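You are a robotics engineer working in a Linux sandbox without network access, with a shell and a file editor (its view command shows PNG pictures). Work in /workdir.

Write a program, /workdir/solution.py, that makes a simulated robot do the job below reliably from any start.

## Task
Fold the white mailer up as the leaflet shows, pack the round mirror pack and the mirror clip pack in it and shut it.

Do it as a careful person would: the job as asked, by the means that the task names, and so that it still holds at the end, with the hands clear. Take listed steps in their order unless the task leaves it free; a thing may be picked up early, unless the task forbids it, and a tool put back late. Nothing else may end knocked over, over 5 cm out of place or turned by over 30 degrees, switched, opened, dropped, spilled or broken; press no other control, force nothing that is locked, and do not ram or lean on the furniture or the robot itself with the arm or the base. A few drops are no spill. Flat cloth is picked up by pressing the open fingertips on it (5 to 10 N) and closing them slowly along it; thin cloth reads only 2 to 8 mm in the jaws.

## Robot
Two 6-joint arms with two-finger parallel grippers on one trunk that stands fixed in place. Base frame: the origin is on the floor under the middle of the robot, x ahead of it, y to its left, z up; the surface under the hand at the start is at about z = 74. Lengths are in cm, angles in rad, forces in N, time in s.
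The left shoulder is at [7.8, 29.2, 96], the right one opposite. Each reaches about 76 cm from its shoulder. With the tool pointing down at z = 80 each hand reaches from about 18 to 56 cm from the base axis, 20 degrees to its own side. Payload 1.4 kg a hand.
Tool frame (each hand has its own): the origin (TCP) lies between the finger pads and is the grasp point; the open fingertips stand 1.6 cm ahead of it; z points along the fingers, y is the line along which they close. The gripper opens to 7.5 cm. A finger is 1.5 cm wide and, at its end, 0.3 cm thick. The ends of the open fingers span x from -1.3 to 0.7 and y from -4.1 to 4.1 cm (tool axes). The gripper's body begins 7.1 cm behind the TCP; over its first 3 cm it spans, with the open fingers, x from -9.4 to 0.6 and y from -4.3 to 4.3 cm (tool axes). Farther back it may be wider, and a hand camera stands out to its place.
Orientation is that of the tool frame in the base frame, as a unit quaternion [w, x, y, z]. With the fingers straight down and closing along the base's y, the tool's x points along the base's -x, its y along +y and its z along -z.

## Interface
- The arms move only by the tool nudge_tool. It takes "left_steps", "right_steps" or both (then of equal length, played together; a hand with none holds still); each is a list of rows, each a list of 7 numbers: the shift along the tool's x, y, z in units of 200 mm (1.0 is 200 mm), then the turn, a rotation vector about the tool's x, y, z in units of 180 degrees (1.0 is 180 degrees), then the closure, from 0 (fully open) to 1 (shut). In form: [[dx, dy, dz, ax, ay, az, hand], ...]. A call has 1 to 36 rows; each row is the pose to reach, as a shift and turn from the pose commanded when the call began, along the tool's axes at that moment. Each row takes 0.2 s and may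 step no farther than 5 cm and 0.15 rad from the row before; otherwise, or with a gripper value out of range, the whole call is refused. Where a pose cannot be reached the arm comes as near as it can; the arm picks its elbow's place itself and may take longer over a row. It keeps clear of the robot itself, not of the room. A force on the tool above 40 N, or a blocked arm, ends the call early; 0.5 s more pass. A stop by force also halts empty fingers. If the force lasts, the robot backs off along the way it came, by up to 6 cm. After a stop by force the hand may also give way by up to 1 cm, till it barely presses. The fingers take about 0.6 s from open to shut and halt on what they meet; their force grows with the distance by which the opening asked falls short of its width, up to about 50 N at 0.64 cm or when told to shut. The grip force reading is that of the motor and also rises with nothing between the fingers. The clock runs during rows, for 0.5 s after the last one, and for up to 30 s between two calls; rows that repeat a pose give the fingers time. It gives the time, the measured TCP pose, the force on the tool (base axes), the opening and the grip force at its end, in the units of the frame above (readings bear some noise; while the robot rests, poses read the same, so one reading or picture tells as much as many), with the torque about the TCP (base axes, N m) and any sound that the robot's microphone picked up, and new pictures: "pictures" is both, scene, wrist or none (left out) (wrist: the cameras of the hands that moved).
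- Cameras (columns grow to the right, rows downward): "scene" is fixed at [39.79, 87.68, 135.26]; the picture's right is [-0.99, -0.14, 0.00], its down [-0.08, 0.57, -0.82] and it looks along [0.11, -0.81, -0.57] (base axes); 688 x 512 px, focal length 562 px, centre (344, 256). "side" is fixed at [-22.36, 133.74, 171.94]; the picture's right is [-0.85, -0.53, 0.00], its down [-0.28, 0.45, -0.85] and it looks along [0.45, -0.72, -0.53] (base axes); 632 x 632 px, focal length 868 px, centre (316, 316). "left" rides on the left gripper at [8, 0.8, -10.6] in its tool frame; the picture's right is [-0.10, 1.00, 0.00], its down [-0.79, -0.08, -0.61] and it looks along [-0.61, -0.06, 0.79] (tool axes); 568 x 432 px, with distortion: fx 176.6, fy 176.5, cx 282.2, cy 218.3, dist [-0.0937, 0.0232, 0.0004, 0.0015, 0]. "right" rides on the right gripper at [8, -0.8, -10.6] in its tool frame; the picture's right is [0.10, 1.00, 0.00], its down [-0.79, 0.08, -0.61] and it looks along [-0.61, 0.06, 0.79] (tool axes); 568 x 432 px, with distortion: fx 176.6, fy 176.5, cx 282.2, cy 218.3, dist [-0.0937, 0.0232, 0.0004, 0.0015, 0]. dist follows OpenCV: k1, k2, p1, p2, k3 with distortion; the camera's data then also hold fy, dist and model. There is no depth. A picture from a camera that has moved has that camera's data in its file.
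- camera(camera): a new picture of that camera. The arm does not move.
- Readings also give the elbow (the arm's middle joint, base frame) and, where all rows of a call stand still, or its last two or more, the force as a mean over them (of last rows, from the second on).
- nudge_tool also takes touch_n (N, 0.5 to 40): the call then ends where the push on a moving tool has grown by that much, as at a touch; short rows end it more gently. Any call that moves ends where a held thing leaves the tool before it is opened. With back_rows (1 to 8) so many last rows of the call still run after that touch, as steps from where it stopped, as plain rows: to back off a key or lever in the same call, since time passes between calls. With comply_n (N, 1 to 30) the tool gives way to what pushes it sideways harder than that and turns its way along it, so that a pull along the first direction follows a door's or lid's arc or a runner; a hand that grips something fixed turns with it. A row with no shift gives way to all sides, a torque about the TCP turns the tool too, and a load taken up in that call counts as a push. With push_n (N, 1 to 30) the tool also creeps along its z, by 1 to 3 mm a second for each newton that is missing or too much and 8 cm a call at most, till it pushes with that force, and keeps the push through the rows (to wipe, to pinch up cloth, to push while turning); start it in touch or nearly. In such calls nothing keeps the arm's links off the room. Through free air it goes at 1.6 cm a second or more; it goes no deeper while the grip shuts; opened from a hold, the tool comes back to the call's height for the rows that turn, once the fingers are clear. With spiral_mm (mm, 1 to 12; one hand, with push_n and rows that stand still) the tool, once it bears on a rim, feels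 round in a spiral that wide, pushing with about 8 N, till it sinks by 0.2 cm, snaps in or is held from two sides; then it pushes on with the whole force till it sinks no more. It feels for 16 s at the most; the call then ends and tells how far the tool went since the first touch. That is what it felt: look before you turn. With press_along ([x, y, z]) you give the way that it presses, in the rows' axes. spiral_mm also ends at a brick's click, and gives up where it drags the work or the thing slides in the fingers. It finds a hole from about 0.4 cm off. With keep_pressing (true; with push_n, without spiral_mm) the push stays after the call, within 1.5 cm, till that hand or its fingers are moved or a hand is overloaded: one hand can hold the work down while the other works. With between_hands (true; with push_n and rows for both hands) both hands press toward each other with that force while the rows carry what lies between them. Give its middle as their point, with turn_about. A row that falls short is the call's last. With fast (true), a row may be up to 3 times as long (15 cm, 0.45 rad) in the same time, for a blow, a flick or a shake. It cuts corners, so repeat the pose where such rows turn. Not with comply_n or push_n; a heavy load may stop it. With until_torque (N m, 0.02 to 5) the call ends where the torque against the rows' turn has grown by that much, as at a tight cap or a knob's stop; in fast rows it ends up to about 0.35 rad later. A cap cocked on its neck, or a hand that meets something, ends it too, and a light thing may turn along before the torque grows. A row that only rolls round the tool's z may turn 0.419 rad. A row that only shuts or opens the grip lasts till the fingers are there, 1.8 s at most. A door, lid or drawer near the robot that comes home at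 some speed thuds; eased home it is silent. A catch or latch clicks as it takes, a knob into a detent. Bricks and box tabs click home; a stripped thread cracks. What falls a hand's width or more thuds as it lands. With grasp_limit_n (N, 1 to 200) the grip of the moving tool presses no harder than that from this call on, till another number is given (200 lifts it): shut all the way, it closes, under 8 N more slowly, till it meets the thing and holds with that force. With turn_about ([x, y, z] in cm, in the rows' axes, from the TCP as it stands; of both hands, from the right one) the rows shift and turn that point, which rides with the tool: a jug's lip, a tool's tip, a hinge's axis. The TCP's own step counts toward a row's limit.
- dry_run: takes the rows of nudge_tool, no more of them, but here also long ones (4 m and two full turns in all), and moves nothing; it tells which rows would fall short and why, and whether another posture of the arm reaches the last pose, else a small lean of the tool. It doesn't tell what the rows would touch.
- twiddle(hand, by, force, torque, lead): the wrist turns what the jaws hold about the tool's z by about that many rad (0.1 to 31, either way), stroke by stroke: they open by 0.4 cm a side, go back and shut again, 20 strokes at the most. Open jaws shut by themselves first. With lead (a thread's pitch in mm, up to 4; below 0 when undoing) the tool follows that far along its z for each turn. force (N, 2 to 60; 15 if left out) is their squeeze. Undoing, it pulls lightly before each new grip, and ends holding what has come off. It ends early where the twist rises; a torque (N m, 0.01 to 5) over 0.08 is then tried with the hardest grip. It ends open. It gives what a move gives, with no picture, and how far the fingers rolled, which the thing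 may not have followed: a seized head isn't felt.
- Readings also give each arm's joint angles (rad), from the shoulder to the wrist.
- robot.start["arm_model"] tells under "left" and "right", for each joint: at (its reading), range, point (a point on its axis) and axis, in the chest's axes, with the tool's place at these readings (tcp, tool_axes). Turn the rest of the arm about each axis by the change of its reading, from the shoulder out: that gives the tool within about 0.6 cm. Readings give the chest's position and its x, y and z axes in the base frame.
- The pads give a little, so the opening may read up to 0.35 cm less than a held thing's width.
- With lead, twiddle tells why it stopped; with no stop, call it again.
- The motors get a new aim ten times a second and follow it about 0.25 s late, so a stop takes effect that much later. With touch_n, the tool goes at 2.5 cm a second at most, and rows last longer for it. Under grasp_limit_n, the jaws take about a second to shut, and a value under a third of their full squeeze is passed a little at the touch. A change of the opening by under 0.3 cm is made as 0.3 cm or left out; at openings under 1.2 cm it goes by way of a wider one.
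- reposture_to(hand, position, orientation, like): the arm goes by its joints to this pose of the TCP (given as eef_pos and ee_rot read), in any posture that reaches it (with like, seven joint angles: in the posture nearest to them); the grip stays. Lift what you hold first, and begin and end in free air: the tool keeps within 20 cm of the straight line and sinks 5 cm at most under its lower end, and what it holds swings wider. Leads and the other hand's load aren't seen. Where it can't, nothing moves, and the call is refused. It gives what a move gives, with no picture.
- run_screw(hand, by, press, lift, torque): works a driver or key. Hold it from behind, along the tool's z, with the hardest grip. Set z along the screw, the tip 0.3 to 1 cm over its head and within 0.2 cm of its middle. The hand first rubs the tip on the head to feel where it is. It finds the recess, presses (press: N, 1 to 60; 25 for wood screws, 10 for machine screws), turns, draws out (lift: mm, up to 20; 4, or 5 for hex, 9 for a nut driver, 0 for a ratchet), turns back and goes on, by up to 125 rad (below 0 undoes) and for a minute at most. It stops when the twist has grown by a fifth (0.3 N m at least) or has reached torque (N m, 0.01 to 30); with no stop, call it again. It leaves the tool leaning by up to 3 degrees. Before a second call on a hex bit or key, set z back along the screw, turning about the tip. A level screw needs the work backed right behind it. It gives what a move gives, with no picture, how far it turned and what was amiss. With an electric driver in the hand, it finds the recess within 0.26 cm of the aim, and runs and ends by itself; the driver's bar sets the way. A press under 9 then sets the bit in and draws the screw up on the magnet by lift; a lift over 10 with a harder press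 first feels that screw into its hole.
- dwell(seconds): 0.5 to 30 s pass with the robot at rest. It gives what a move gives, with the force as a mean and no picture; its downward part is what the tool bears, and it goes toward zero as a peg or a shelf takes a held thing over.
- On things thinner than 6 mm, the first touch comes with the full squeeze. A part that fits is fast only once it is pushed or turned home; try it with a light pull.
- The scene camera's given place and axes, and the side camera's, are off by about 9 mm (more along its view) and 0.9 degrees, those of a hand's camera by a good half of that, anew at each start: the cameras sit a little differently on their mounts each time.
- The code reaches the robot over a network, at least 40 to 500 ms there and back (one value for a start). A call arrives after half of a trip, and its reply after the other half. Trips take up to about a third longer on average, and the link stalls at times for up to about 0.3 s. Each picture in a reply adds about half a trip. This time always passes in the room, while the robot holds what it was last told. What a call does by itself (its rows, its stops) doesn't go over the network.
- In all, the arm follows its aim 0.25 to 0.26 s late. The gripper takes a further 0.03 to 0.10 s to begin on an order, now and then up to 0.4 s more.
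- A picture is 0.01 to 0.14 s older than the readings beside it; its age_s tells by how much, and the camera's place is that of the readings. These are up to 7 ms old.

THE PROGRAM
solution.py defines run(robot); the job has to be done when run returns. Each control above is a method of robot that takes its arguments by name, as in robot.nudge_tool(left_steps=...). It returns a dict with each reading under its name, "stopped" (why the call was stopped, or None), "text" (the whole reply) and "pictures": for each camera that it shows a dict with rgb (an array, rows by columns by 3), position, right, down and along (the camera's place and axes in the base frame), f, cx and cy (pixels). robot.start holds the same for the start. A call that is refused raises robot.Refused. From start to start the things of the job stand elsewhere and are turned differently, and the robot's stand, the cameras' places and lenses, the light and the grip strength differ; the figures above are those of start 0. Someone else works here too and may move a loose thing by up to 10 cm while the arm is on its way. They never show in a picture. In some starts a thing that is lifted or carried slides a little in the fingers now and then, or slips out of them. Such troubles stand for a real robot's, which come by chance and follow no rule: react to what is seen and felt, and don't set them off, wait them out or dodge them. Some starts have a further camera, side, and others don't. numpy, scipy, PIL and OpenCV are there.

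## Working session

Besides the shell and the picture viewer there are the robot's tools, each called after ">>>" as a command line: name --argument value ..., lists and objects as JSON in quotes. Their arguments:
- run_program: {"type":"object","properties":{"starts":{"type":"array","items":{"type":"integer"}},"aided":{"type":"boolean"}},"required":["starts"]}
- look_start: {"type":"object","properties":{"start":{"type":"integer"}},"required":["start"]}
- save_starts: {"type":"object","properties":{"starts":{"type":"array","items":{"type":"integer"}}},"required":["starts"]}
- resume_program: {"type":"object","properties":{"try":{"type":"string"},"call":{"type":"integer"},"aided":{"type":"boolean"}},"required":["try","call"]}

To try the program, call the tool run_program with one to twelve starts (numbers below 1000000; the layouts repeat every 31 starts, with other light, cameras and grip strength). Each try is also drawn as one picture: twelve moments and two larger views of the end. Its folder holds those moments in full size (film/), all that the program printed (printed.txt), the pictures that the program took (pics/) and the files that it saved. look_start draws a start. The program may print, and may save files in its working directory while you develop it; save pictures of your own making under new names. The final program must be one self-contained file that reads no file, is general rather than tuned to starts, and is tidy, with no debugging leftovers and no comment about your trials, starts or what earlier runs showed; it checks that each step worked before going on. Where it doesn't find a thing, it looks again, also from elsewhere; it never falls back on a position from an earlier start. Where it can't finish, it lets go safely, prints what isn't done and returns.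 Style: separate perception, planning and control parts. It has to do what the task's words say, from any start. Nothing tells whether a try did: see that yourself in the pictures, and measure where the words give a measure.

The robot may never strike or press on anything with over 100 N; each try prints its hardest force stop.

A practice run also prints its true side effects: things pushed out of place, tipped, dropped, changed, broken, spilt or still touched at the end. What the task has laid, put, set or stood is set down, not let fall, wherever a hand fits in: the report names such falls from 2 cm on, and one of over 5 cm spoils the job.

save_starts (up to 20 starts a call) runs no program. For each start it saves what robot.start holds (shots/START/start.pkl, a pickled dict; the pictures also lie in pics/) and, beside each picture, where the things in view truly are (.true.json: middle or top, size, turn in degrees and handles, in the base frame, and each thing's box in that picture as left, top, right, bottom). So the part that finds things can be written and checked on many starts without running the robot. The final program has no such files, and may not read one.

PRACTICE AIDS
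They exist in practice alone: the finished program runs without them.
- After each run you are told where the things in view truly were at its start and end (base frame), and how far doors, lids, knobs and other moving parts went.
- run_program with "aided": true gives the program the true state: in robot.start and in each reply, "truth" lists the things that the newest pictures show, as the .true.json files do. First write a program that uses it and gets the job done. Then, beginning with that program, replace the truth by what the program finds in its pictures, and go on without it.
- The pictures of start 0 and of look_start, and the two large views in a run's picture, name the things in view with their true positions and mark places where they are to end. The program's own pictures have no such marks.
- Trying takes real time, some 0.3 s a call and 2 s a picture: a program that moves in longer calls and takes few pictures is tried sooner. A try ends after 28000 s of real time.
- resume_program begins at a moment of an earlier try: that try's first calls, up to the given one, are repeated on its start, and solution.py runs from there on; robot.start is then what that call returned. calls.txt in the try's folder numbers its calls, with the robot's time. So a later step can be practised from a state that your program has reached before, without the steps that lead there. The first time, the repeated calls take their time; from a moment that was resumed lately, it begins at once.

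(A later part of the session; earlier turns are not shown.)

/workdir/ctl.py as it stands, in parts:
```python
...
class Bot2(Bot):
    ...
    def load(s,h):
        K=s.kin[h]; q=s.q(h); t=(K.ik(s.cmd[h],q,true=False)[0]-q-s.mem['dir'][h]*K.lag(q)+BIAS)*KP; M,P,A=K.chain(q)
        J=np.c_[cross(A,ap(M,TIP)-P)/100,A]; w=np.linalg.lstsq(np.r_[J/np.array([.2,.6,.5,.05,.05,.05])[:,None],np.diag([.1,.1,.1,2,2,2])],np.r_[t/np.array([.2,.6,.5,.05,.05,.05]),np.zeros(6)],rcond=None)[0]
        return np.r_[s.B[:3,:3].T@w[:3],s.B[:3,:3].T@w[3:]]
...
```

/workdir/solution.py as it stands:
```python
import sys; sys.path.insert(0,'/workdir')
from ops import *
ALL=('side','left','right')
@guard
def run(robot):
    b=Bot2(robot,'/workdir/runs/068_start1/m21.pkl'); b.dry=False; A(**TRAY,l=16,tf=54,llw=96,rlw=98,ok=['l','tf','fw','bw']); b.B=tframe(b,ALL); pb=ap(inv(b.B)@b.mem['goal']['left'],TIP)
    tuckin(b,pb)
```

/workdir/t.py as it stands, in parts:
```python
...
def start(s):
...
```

```bash
cd /workdir && ls runs/043_start1 runs/052_start1 | tr '\n' ' '; for r in 041 042 043 050 051 052 054 055; do echo "== $r"; grep -E "^(T|P|MARK|  STOP|  TEXT)" runs/${r}_start1/log.txt | cut -c1-150 | awk 'NR<=14'; done
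```

```text
runs/043_start1: calls.txt e1.pkl e1.png end.pkl film film.png log.txt m8.pkl m9.pkl pics printed.txt r4.pkl r4.png r6.pkl r6.png r8.pkl r8.png r9.pkl r9.png solution.py  runs/052_start1: calls.txt end.pkl film film.png l.pkl l.png log.txt m12.pkl pics printed.txt s.pkl s.png solution.py == 041
T 264 [40.4  0.9] -7.4 bw=66 fw=71 lbe=83 liw=13 lwt=-2 l=-18
T 271 [40.4  0.9] -7.4 bw=66 fw=71 lbe=87 lfe=87 liw=27 llw=15 low=84 lwt=6
T 275 [40.4  0.9] -7.4 bw=66 fw=70 lbe=106 lfe=110 liw=37 llw=15 low=97 lwt=13
T 278 [40.4  0.9] -7.4 bw=66 fw=69 lbe=114 lfe=123 liw=56 llw=15 low=100 lwt=17
T 282 [40.4  0.9] -7.4 bw=67 fw=67 lbe=116 lfe=122 liw=62 llw=15 low=100 lwt=16
T 285 [40.4  0.9] -7.4 bw=67 fw=67 lbe=114 lfe=120 liw=73 llw=15 low=99 lwt=10
T 289 [40.4  0.9] -7.4 bw=67 fw=67 lbe=116 lfe=118 liw=70 llw=15 low=100 lwt=12
T 292 [40.4  0.9] -7.4 bw=65 fw=65 lbe=130 lfe=131 liw=56 llw=15 low=103 lwt=18
MARK end call 293
== 042
T 225 [40.4  2.9] -6.4 bw=83 fw=81 l=-29 rbe=-42
T 231 [40.4  2.9] -6.7 bw=83 fw=148 lbe=-40 lfe=-30 rbe=-42 rfe=-30
T 237 [40.5  2.9] -6.7 bw=83 fw=96 lfe=-42 l=-29 rbe=-42 rfe=-42
T 241 [40.5  2.9] -6.7 bw=83 fw=96 lfe=-42 l=-29 rbe=-42 rfe=-42
MARK m7 call 241
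T 246 [40.5  2.8] -6.9 tilt 2 74.5 bw=85 fw=114 lbe=-39 lfe=22 liw=2 low=-8 lwt=4 rbe=-42 rfe=-42 row=2
T 251 [41.2  2.9] -9.8 bw=85 fw=96 lfe=4 rbe=-42 rfe=-42
T 255 [41.2  2.9] -9.8 bw=85 fw=96 lbe=-42 lfe=4 llw=15 rbe=-42 rfe=-42
T 260 [41.2  2.9] -9.9 fw=96 lbe=-42 lfe=4 llw=15 rbe=-42 rfe=-42
MARK m8 call 263
P 7.04,-0.31|-0.41,-0.06 6.70,-0.32|0.05,-0.07 6.45,-0.32|0.75,-0.11 4.98,3.57|0.29,0.39
T 270 [41.2  3.1] -10.1 bw=83 fw=96 lbe=-41 lfe=4 liw=37 rbe=-41 rfe=-42
T 274 [41.2  3. ] -9.9 bw=83 fw=96 liw=14 l=-29 rbe=-41 rfe=-42
MARK m9 call 275
== 043
T 244 [40.5  2.9] -6.7 bw=83 fw=96 lfe=-42 l=-29 rbe=-42 rfe=-42
T 248 [40.5  2.9] -6.7 bw=83 fw=84 lbe=-39 lfe=-42 rbe=-42 rfe=-42
T 252 [40.5  2.9] -6.7 bw=83 fw=84 lfe=-42 llw=15 l=-29 rbe=-42 rfe=-42
T 256 [40.5  2.9] -6.7 bw=83 fw=93 lbe=-39 lfe=31 rbe=-42 rfe=-42
T 259 [40.5  2.9] -6.9 bw=83 fw=83 lbe=-39 lfe=137 rbe=-42 rfe=-42
T 264 [40.5  2.9] -6.8 bw=83 fw=83 lfe=82 llw=15 rbe=-42 rfe=-42
T 268 [40.5  2.9] -6.9 bw=86 lbe=32 lfe=82 llw=15 rbe=-42 rfe=-42
T 271 [40.5  2.9] -6.8 bw=83 fw=83 lbe=144 lfe=82 llw=15 rbe=-42 rfe=-42
T 276 [40.5  2.9] -6.8 bw=83 fw=83 lbe=87 lfe=82 llw=15 rbe=-41 rfe=-42
MARK m8 call 279
P 7.14,-0.33|-0.35,-0.09 6.73,-0.33|0.13,-0.11 6.52,-0.33|0.96,-0.13 5.01,3.61|0.44,0.44
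T 286 [40.5  3.1] -6.9 bw=83 fw=83 lbe=87 lfe=82 liw=37 rbe=-41 rfe=-42
T 290 [40.5  3.1] -6.9 bw=83 fw=83 liw=14 l=-29 rbe=-41 rfe=-42
MARK m9 call 291
== 050
T 377 [40.5  3.1] -6.9 bw=88 fw=88 lbe=90 lfe=90 liw=88 llw=15 low=90 lwt=92 rbe=-41 rfe=-42
T 383 [40.5  3.1] -6.9 bw=88 fw=88 lbe=90 lfe=90 liw=88 llw=15 low=90 lwt=92 rfe=-42
T 387 [40.5  3.1] -6.9 bw=88 fw=88 lfe=90 liw=88 llw=15 low=90 lwt=92 rbe=-41 rfe=28
T 390 [40.5  3.1] -6.9 bw=88 fw=89 lfe=90 liw=88 llw=15 low=90 lwt=92 rbe=-41 rfe=141
T 395 [40.5  3.1] -6.9 bw=88 fw=89 lfe=90 liw=88 low=90 lwt=92 rbe=-41 rfe=85
T 399 [40.5  3.1] -6.9 bw=88 fw=89 lbe=90 lfe=90 liw=88 low=90 lwt=92 rbe=30 rfe=85
T 402 [40.5  3.1] -6.9 bw=88 fw=89 lbe=90 lfe=90 liw=88 low=90 lwt=92 l=-30 rbe=145 rfe=85
T 407 [40.5  3.1] -6.9 bw=88 fw=89 lfe=90 liw=88 low=90 lwt=92 rbe=87 rfe=85
P 7.05,-0.25|-0.44,-0.09 6.53,-0.27|-0.12,-0.11 6.38,-0.28|0.05,-0.12 4.80,3.53|-0.25,0.20
T 415 [40.5  3.1] -6.9 bw=87 fw=89 lfe=90 liw=88 llw=15 low=90 lwt=91 rbe=87 rfe=85 riw=35
T 419 [40.5  3.1] -6.9 bw=88 fw=89 lbe=90 lfe=90 liw=88 llw=15 low=90 lwt=91 l=-30 rbe=87 rfe=85 riw=13
MARK m11 call 419
T 423 [40.5  3.1] -6.9 bw=88 fw=89 lbe=90 lfe=90 liw=88 low=90 lwt=91 rbe=88 rfe=88 riw=27 row=70 rwt=6
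T 426 [40.5  3.1] -6.9 bw=88 fw=89 lfe=90 liw=88 low=90 lwt=91 rbe=90 rfe=90 riw=55 row=90 rwt=100
== 051
T 422 [40.5  3.1] -6.9 bw=88 fw=89 lbe=90 lfe=90 liw=88 llw=15 low=90 lwt=91 l=-30 rbe=87 rfe=85 riw=13
T 426 [40.5  3.1] -6.9 bw=88 fw=89 lbe=90 liw=88 llw=15 low=90 lwt=91 rbe=88 rfe=88 riw=27 row=71 rwt=6
T 429 [40.5  3.1] -7.0 bw=88 fw=89 liw=88 llw=15 low=90 lwt=91 rbe=90 rfe=90 riw=55 row=90 rwt=100
T 432 [40.5  3.1] -7.0 bw=88 fw=89 liw=88 llw=15 low=90 lwt=91 rbe=90 rfe=90 riw=57 row=89 rwt=98
MARK m12 call 432
T 435 [40.5  3.2] -6.9 bw=88 fw=89 lbe=90 liw=88 llw=15 low=90 lwt=91 rbe=90 rfe=90 riw=109 row=90 rwt=71
MARK end call 435
== 052
T 422 [40.5  3.1] -6.9 bw=88 fw=89 lbe=90 liw=88 llw=15 low=90 lwt=91 l=-30 rbe=87 rfe=85 riw=13
T 426 [40.5  3.1] -6.9 bw=88 fw=89 lbe=90 liw=88 llw=15 low=90 lwt=91 rbe=88 rfe=88 riw=28 row=70 rwt=7
T 429 [40.5  3.2] -7.0 bw=88 fw=89 liw=88 llw=15 low=90 lwt=91 rbe=90 rfe=90 riw=58 row=90 rwt=99
T 433 [40.5  3.2] -6.9 bw=88 fw=88 lbe=90 liw=88 llw=15 low=90 lwt=91 rbe=90 rfe=90 riw=107 row=90 rwt=73
  TEXT 435 heard: click, click
T 442 [40.5  3.1] -6.9 bw=89 fw=89 lbe=90 lfe=90 liw=88 low=90 lwt=91 rbe=90 rfe=90 riw=99 row=90 rwt=80
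T 449 [40.5  3.1] -6.9 fw=89 lfe=90 liw=88 llw=15 low=90 lwt=91 l=-30 rbe=90 rfe=90 riw=94 row=90 rwt=86
MARK m12 call 451
MARK end call 451
== 054
T 454 [40.5  3.1] -6.9 bw=89 fw=89 liw=88 llw=15 low=90 lwt=91 l=-30 riw=94 row=90 rwt=86
T 472 [40.7  3.2] -5.7 bw=89 fw=89 liw=88 llw=15 low=90 lwt=91 l=-30 riw=94 row=90 rwt=86
MARK m13 call 473
T 480 [40.8  3.2] -5.4 bw=91 fw=89 lbe=90 lfe=90 liw=89 llw=15 low=90 lwt=91 l=-13 riw=94 rlw=22 row=90 rwt=86
T 484 [40.8  3.2] -5.5 bw=90 fw=89 lbe=90 lfe=90 liw=89 llw=15 low=90 lwt=91 l=-8 riw=94 rlw=100 row=90 rwt=86
T 491 [40.8  3.2] -5.5 bw=91 fw=89 liw=89 llw=15 low=90 lwt=91 l=-18 riw=94 rlw=57 row=90 rwt=86
T 496 [40.8  3.2] -5.5 bw=91 fw=89 lfe=90 liw=89 llw=15 low=90 lwt=91 l=-19 riw=94 rlw=96 row=90 rwt=86
T 500 [41.1  3.4] -3.4 bw=91 fw=89 lbe=90 lfe=90 liw=89 low=90 lwt=91 l=-22 riw=94 rlw=117 row=90 rwt=86
T 504 [41.5  3.6] -1.1 bw=91 fw=89 lbe=90 lfe=90 liw=89 low=90 lwt=91 l=-20 riw=94 rlw=152 rwt=86
T 513 [41.7  3.8] 0.2 bw=91 fw=90 lbe=90 lfe=90 liw=89 llw=15 low=90 lwt=91 l=-18 riw=94 rlw=96 row=90 rwt=86
MARK m14 call 513
T 520 [41.8  3.8] 0.0 bw=91 fw=90 liw=89 llw=22 low=90 lwt=91 l=-12 rbe=90 rfe=90 riw=94 rlw=96 row=90 rwt=86
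T 524 [41.8  3.8] 0.0 bw=90 fw=90 lbe=90 liw=89 llw=100 low=90 lwt=90 l=-7 rbe=90 rfe=90 riw=94 rlw=96 row=90 rwt=86
T 531 [41.8  3.8] 0.2 bw=91 fw=90 lbe=90 liw=89 llw=57 low=90 lwt=90 l=-17 riw=94 rlw=96 row=90 rwt=86
== 055
T 555 [42.5  3.3] -4.8 bw=90 fw=90 liw=89 llw=97 low=90 lwt=90 l=-17 rfe=90 riw=94 rlw=96 row=90 rwt=86
T 561 [42.5  3.3] -4.8 bw=90 liw=89 llw=97 low=90 lwt=90 l=-17 rfe=90 riw=94 rlw=96 row=90 rwt=86
MARK m16 call 561
T 566 [38.5  0.5] -1.9 bw=91 liw=89 llw=97 low=90 lwt=90 l=-9 rfe=90 riw=94 rlw=96 row=90 rwt=86
T 570 [37.3 -1. ] -0.8 bw=91 lfe=90 liw=89 llw=98 low=90 lwt=90 l=-12 rfe=90 riw=94 rlw=96 row=90 rwt=86
T 574 [37.3 -1. ] -0.8 bw=91 liw=89 llw=97 low=90 lwt=90 l=-12 rfe=90 riw=94 rlw=96 row=90 rwt=86
MARK m17 call 577
MARK end call 577
```

```bash
cd /workdir && for r in 035 036 042 043 050 052 054 055 063 064 065 068; do echo "== $r"; tail -n +5 runs/${r}_start1/solution.py | sed 's/.*b.dry=False;//' | cut -c1-420; done; grep -E "^(T|P)" runs/036_start1/log.txt runs/035_start1/log.txt runs/030_start1/log.txt| cut -c22-150; grep -h "STOP" runs/*/log.txt | sed 's/ *STOP [0-9]* //; s/[0-9.]\+/N/g' | sort | uniq -c; grep -h "TEXT" runs/*/log.txt | sed 's/ *TEXT [0-9]* //; s/[0-9.]\+/N/g' | sort | uniq -c | sort -rn | head
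```

```text
== 035
    b=Bot2(robot,'/workdir/runs/031_start1/m6.pkl'); b.dry=False
    frontwall2(b,145); b.B=tframe(b,('side','left','right')); b.snap('side','s7'); b.mark('m7')
== 036
    b=Bot2(robot,'/workdir/runs/031_start1/m6.pkl'); b.dry=False
    frontwall2(b,145); b.B=tframe(b,('side','left','right')); b.snap('side','s7'); b.mark('m7')
== 042
def run(robot):
 A(fw=82,bw=83,l=-29,llw=15,lbe=-40,rbe=-40,ok=['fw']); b.B=tframe(b,ALL)
    b.go(left=W(p=[-6,5,10])); sweep(b,b.ang['fw'],158); A(fw=88,lfe=-20,rfe=-20,ok=['lfe','lbe'])
    b.go(left=W(p=[-3,18,12],R=ori(0,-90,15))); b.B=tframe(b,ALL); b.mark('m7'); hold(b,'right',(0,-9),ori(90,90,25),F=12,z=9)
    ear(b,1,0); A(lfe=75); tframe(b,ALL); b.ang.setdefault('lbe',-40); ear(b,1,1); A(lbe=75); b.B=tframe(b,ALL); b.snap('side','e1')
    unhold(b,'right',9); b.go(left=W(p=[0,21,12],R=ori(0,0,0),g=0)); b.mark('m8'); A(ok=['liw','low','lwt','lfe','lbe'])
    sidelift(b,1); hold(b,'right',(0,-5.5),ori(90,90,28),F=14,z=9); b.mark('m9'); A(liw=13,lwt=0)
    roll(b,1)
== 043
def run(robot):
 A(fw=96,bw=83,l=-29,llw=15,lbe=-42,rbe=-42,lfe=-42,rfe=-42,ok=['fw']); b.B=tframe(b,ALL)
    hold(b,'right',(0,-9),ori(90,90,25),F=12,z=9); wallback(b); b.B=tframe(b,ALL); A(fw=85,ok=['lfe','lbe'])
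    ear(b,1,0); A(lfe=75); b.B=tframe(b,ALL); b.ang.setdefault('lbe',-40); ear(b,1,1); A(lbe=75); b.B=tframe(b,ALL); b.snap('side','e1')
    unhold(b,'right',9); b.go(left=W(p=[0,21,12],R=ori(0,0,0),g=0)); b.mark('m8'); A(ok=['liw','low','lwt','lfe','lbe'])
    sidelift(b,1); hold(b,'right',(0,-5.5),ori(90,90,28),F=14,z=9); b.mark('m9'); A(liw=13,lwt=0)
    roll(b,1)
== 050
def run(robot):
 A(fw=88,bw=88,l=-29,llw=15,lbe=90,rbe=-42,lfe=90,rfe=-42,low=90,lwt=90,liw=90,ok=['rfe','rbe']); b.B=tframe(b,ALL)
    unhold(b,'right',9); b.go(right=W(p=[-3,-18,12],R=so(-1,0,-90,15)),left=W(p=[0,8,11],R=so(-1,90,90,20)))
    hold(b,'left',(0,5.5),so(-1,90,90,20),F=12,z=9); b.B=tframe(b,ALL)
    ear(b,-1,0); A(rfe=80); b.B=tframe(b,ALL); b.ang.setdefault('rbe',-40); ear(b,-1,1); A(rbe=80); b.B=tframe(b,ALL)
    b.go(right=W(p=[0,-21,12],R=ori(0,0,0),g=0)); A(ok=['riw','row','rwt','rfe','rbe'])
    sidelift(b,-1); b.mark('m11'); A(riw=13,rwt=0)
    roll(b,-1); seat(b,-1); unhold(b,'left',10); b.B=tframe(b,ALL); b.snap('side','s'); b.mark('m12')
== 052
def run(robot):
 A(fw=88,bw=88,l=-29,llw=15,lbe=90,rbe=87,lfe=90,rfe=87,low=90,lwt=90,liw=90,riw=13,ok=['riw','row','rwt','rfe','rbe']); b.B=tframe(b,ALL)
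    roll(b,-1); seat(b,-1); unhold(b,'left',10); b.go(left=W(p=[-5,14,14],R=ori(0,0,0)),right=W(p=[-5,-14,14],R=ori(0,0,0))); b.B=tframe(b,ALL); b.snap('side','s'); b.snap('left','l'); b.mark('m12')
== 054
def run(robot):
 A(**TRAY,l=-30,llw=15,ok=['rlw','l']); b.B=tframe(b,ALL); b.ang['l']=-30
    b.go(right=W(p=[-5,-22,14])); pick(b,'left',(47.3,37.3),-42,5.8); place(b,'left',(.8,4.3),-90,5.8); b.go(left=W(p=[-5,22,14],R=DOWN))
    pick(b,'right',(47.7,-33.3),-54,4.4); place(b,'right',(1,-3.7),90,4.4); b.go(right=W(p=[-4,-18,14],R=aim(-1,-60,60))); b.B=tframe(b,ALL); b.snap('side','p'); b.mark('m13'); b.ang['l']=-30
    floorhold(b,1); wingturn(b,-1); A(rlw=55,l=-8); b.B=tframe(b,ALL); wingop(b,-1); A(rlw=95,ok=['llw','l']); b.go(right=W(p=[0,-18,16],R=aim(-1,-65,45))); unhold(b,'left',10); b.go(left=W(p=[-3,18,14])); b.B=tframe(b,ALL); b.mark('m14')
    floorhold(b,-1); wingturn(b,1); A(llw=55); b.B=tframe(b,ALL); wingop(b,1); A(llw=95); b.go(left=W(p=[2,18,20],R=aim(1,-65,40))); b.B=tframe(b,ALL); b.snap('side','w'); b.mark('m15')
== 055
def run(robot):
 A(**TRAY,l=-17,llw=96,rlw=98,ok=['l','llw','tf']); b.B=tframe(b,ALL); b.ang['l']=-17
    unhold(b,'right',10); b.go(right=W(p=[-6,-18,14],R=DOWN)); b.go(right=W(p=[4,-20,12],R=aim(-1,-70,45))); b.B=tframe(b,ALL); b.ang['l']=-17; b.mark('m16')
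    swing(b); b.B=tframe(b,ALL); b.snap('side','b'); b.snap('left','bl'); b.snap('right','br'); b.mark('m17')
== 063
def run(robot):
 A(**TRAY,l=-15,tf=0,llw=96,rlw=98,ok=['l','tf','fw']); b.B=tframe(b,ALL); b.ang['l']=-15
    tow(b,38.5,0,3); b.go(left=W(p=[-2,20,14],R=aim(1,-50,50))); b.B=tframe(b,ALL); floorhold(b,-1); b.B=tframe(b,ALL); b.ang.setdefault('l',-15)
    tuckturn(b); b.B=tframe(b,ALL); unhold(b,'right',10); b.go(right=W(p=[-6,-24,14],R=ori(30,45,10))); b.B=tframe(b,ALL); b.snap('side','c'); b.mark('m20')
== 064
def run(robot):
 A(**TRAY,l=-15,tf=0,llw=96,rlw=98,ok=['l','tf','fw']); b.B=tframe(b,ALL); b.ang['l']=-15
    b.go(right=W(p=[-8,-30,12],R=ori(30,45,10))); tow(b,43,-2,16); b.go(left=W(p=[-2,20,14],R=aim(1,-50,50))); b.B=tframe(b,ALL); floorhold(b,-1); b.B=tframe(b,ALL); b.ang.setdefault('l',-15)
    tuckturn(b); b.B=tframe(b,ALL); unhold(b,'right',10); b.go(right=W(p=[-6,-24,14],R=ori(30,45,10))); b.B=tframe(b,ALL); b.snap('side','c'); b.mark('m20')
== 065
def run(robot):
 A(**TRAY,l=-16,tf=54,llw=96,rlw=98,ok=['l','tf','fw','bw']); b.B=tframe(b,ALL); b.ang['l']=-16
    b.go(left=W(p=[-8,12,16],R=ori(-90,-90,10))); b.go(right=W(p=[-10,-34,12],R=ori(30,45,10))); tow(b,37,-1,90); b.B=tframe(b,ALL); b.ang['l']=-16
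    swing(b); A(l=30); b.B=tframe(b,ALL); pb=backstop(b); tframe(b,ALL); b.mark('m21')
    steer(b,pb); A(l=69,tf=98); tframe(b,ALL); b.mark('m22'); shut(b)
== 068
def run(robot):
 A(**TRAY,l=-16,tf=54,llw=96,rlw=98,ok=['l','tf','fw','bw']); b.B=tframe(b,ALL); b.ang['l']=-16
    b.go(left=W(p=[-8,12,16],R=ori(-90,-90,10))); b.go(right=W(p=[-10,-34,12],R=ori(30,45,10))); tow(b,37,-3,90); b.B=tframe(b,ALL); b.ang['l']=-16
    swing(b); A(l=20); b.B=tframe(b,ALL); pb=backstop(b); tframe(b,ALL); b.mark('m21')
    tuckin(b,pb)
xt:T 199 [38.7  2.2] 2.3 bw=83 fw=11 l=-29 rbe=-40
xt:T 202 [40.1  2.8] -5.1 bw=83 fw=49 l=-29 rbe=-42
xt:T 205 [40.2  2.8] -5.6 bw=83 fw=82 l=-29 rbe=-42
xt:T 208 [40.3  2.9] -5.6 bw=83 fw=121 lbe=-40 rbe=-42
xt:T 211 [40.3  2.9] -5.6 bw=83 fw=135 lbe=-40 rbe=-42
xt:T 215 [40.4  2.8] -6.2 bw=83 fw=137 lbe=-40 lfe=-4 rbe=-42 rfe=-4
xt:T 221 [40.4  2.9] -6.4 bw=83 fw=81 l=-29 rbe=-42
xt:T 199 [38.8  2.3] 2.4 bw=82 fw=11 l=-29 rbe=-40
xt:T 202 [39.2  2.5] 0.3 bw=83 fw=65 l=-29 rbe=-40
xt:T 205 [39.3  2.6] -0.3 bw=83 fw=113 lbe=-39 l=-29 rbe=-40
xt:T 208 [39.3  2.6] -0.3 bw=83 fw=113 lbe=-39 l=-29 rbe=-40
xt:T 211 [39.3  2.6] -0.3 bw=83 fw=113 lbe=-39 l=-29 rbe=-40
xt:T 215 [39.4  2.6] -0.5 bw=83 fw=114 lbe=-39 l=-29 rbe=-40
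xt:T 221 [39.5  2.6] -1.3 bw=83 fw=67 l=-29 rbe=-40
xt:T 153 [35.   5.3] 5.1 bw=104 llw=9
xt:T 156 [34.9  5.3] 5.6 bw=115 llw=9 l=-10
xt:T 159 [34.9  5.3] 5.6 bw=130 llw=9 l=-24
xt:T 162 [34.9  5.3] 5.6 bw=142 lbe=-13 llw=8 l=-36 rbe=-13
xt:T 165 [34.9  5.3] 5.6 bw=150 lbe=-36 llw=9 l=-44 rbe=-36
xt:T 173 [34.9  5.3] 5.5 bw=84 lbe=-41 llw=15 l=-26 rbe=-41
xt:T 181 [38.6  2.2] 2.4 bw=83 lbe=-40 llw=15 rbe=-40
xt:P 7.66,-0.08|0.17,0.04 7.27,-0.07|0.34,0.06 3.57,3.91|-0.23,0.15
xt:T 189 [38.7  2.3] 2.6 tilt 1 74.2 bw=79 l=-33 rbe=-38
xt:T 195 [38.7  2.3] 2.6 bw=83 lbe=-39 l=-32 rbe=-38
xt:T 198 [38.7  2.3] 2.6 bw=83 lbe=-39 llw=15 l=-32 rbe=-38
xt:T 201 [38.7  2.3] 2.6 bw=83 lbe=-39 llw=15 l=-32 rbe=-38
xt:T 204 [38.7  2.3] 2.6 bw=83 lbe=-39 llw=15 rbe=-38
xt:T 210 [38.7  2.3] 2.6 bw=83 l=-32 rbe=-38
      1 stopped in row N (left hand): the arm was blocked (hand on something outside); the commanded pose is now the measured one
      4 stopped in row N (left hand): the force on the tool passed its limit at N N (the readings are from after the stop); the commanded pose is now the mea
      1 stopped in row N (right hand): the arm was blocked (hand on something outside); the commanded pose is now the measured one
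      1 stopped in row N (right hand): the force on the tool passed its limit at N N (the readings are from after the stop); the commanded pose is now the m
      2 stopped in row N (right hand): the force on the tool passed its limit at N N (the readings are from after the stop); the commanded pose is now the me
      7 left hand out of reach, approached as far as the arm can: row N (row N: the arm would meet the other arm; short by N cm and N rad)
      6 left hand would fall short: row N, N, N, N, N, N, N, N, N, N, N, N, N, N (row N: the arm would meet the robot's body; short by N cm and N rad; no clear posture reaches the last pose
      5 right hand out of reach, approached as far as the arm can: row N (row N: the arm would meet the robot's body; short by N cm and N rad)
      5 right hand out of reach, approached as far as the arm can: row N (row N: joint N at its end (N is at the shoulder); short by N cm and N rad)
      5 left hand out of reach, approached as far as the arm can: row N (row N: the arm would meet the robot's body; short by N cm and N rad)
      4 left hand would fall short: row N, N, N, N, N, N, N, N, N, N, N, N, N, N, N (row N: the arm would meet the robot's body; short by N cm and N rad; no clear posture reaches the last 
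      3 left hand would fall short: row N, N, N, N, N, N, N, N, N, N, N, N, N, N, N, N, N (row N: the arm would meet the robot's body; short by N cm and N rad; no clear posture reaches t
      3 left hand out of reach, approached as far as the arm can: row N (row N: joint N at its end (N is at the shoulder); short by N cm and N rad)
      3 heard: click, click
      2 left hand would fall short: row N, N, N, N, N, N, N, N, N, N, N, N, N, N, N, N, N, N, N, N, N, N, N, N, N, N, N, N, N (row N: the arm would meet the robot's body; short by N
```

```bash
cd /workdir && grep -h "out of reach" runs/*/log.txt | head -3; grep -h "fall short" runs/*/log.txt | cut -c1-330| sed -n '1p;8p;15p'; grep -h STOP runs/*/log.txt | tail -2; sed -n 109,128p dev.py; for r in 030 031 032; do echo "== $r"; tail -n +4 runs/${r}_start1/solution.py | cut -c1-330; done; grep -n "def frontwall2" -A4 -r runs/03[5-9]*/solution.py ops.py | head; python3 -c "
import pickle;s=pickle.load(open('shots/1/start.pkl','rb'));print(s.keys());print(s['text'][:300])"; cat runs/069_start1/calls.txt | tail -3 | cut -c1-200
```

```text
  TEXT 20 left hand out of reach, approached as far as the arm can: row 2 (row 2: joint 4 at its end (1 is at the shoulder); short by 1.0 cm and 0.052 rad)
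  TEXT 22 left hand out of reach, approached as far as the arm can: row 1 (row 1: joint 4 at its end (1 is at the shoulder); short by 1.9 cm and 0.0 rad)
  TEXT 24 left hand out of reach, approached as far as the arm can: row 1 (row 1: joint 4 at its end (1 is at the shoulder); short by 1.4 cm and 0.017 rad)
  TEXT 79 left hand would fall short: row 1, 2, 3 (row 1: the arm would meet the robot's body; short by 0.5 cm and 0.0 rad; no clear posture reaches the last pose from here; it does with the tool turned by [-0.
  TEXT 10 left hand would fall short: row 7, 8, 9, 10, 11, 12, 13, 14, 15, 16, 17, 18, 19, 20, 21, 22, 23, 24, 25, 26, 27, 28, 29, 30, 31, 32, 33, 34, 35 (row 7: the arm would meet the robot's body; short by 0.
  TEXT 17 left hand would fall short: row 21, 22, 23, 24, 25, 26, 27, 28, 29, 30, 31, 32, 33, 34, 35 (row 21: the arm would meet the robot's body; short by 0.4 cm and 0.0 rad; no clear posture reaches the last 
  STOP 341 stopped in row 6 (left hand): the force on the tool passed its limit at 40 N (the readings are from after the stop); the commanded pose is now the mea
  STOP 428 stopped in row 4 (left hand): the force on the tool passed its limit at 40 N (the readings are from after the stop); the commanded pose is now the mea
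                for h in rows:
                    A=rows[h][i-1][0] if i>a else s.cmd[h]; B=rows[h][i][0]; d=B[:3,3]-A[:3,3]
                    u=(s.meas(h)[:3,3]-A[:3,3])@d/max(d@d,1e-9)
                    s.cmd[h]=lerp(A,B,u); s.grip[h]=rows[h][i][1]
                break
            for h in rows: s.cmd[h],s.grip[h]=rows[h][min(a+35,N-1)]
        s.hist.append((s.n,{h:(s.cmd[h].copy(),s.meas(h),s.q(h),s.force(h),np.array(s.last[h+'_ft_torque'])) for h in H}))
        return r
    def settle(s,h,M,n=3,tol=.08,gain=1.):
        for _ in range(n):
            e=ap(M,TIP)-ap(s.meas(h),TIP)
            if np.linalg.norm(e)<tol: break
            s.go(**{h:T(p=gain*e)@s.cmd[h]})
    def snap(s,cam,name=None):
        r=s.call('camera',camera=cam); p=r['pictures'][cam]
        if name:
            Image.fromarray(p['rgb']).save(name+'.png')
            pickle.dump(dict(pic=p,truth=r.get('truth'),meas={h:s.meas(h) for h in H},q={h:s.q(h) for h in H},cmd=dict(s.cmd),open={h:s.last[h+'_opening'] for h in H}),open(name+'.pkl','wb'))
        return r
    def truth(s,cams=('side','scene')):
== 030
def run(robot):
    b=Bot2(robot,'/workdir/runs/026_start1/m3.pkl'); b.dry=False
    unhold(b,'right'); backwall(b); b.B=tframe(b); b.mark('m4'); b.snap('side','s4')
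    b.go(left=[W(d=[-6,3,0]),W(p=[-3,18,12],R=ori(-90,-60,25),g=1)])
    drag(b,39,2,0,P=((-2,8.5),(-2,-8.5)),R=(ori(-90,-60,25),ori(90,60,25))); b.B=tframe(b); b.mark('m5')
    if ctl.FAKE is not None: b.B=T(Rz(0),[39,2,74])
    frontwall(b); b.B=tframe(b); b.snap('side','s7')
== 031
def run(robot):
    b=Bot2(robot,'/workdir/runs/030_start1/m5.pkl'); b.dry=False
    frontwall(b); b.B=tframe(b); b.snap('side','s7')
== 032
def run(robot):
    b=Bot2(robot,'/workdir/runs/031_start1/m6.pkl'); b.dry=False
    frontwall2(b,145); b.B=tframe(b); b.snap('side','s7')
dict_keys(['stopped', 'text', 't', 'left_eef_pos', 'left_ee_rot', 'left_wrist_force', 'left_ft_torque', 'left_opening', 'left_grasp_force', 'left_joint angles', 'left_elbow', 'right_eef_pos', 'right_ee_rot', 'right_wrist_force', 'right_ft_torque', 'right_opening', 'right_grasp_force', 'right_joint angles', 'right_elbow', 'chest position', 'chest axes', 'pictures', 'arm_model'])
t: 0.0
left_eef_pos: [34.52, 19.04, 95.17]
left_ee_rot: [0.001, 0.003, 1.0, -0.007]
left_wrist_force: [-0.6, 0.0, 0.3]
left_ft_torque: [-0.03, 0.01, 0.01]
left_opening: 7.49
left_grasp_force: 0.1
left_joint angles: [0.316, 0.284, 0.0, 1.611, 1.241, 1.559, 0.311]
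left_elbow: [14.89, 27.1, 121.31]
rig
687 1106.8 s dwell
688 1106.8 s camera
689 1106.9 s camera
```

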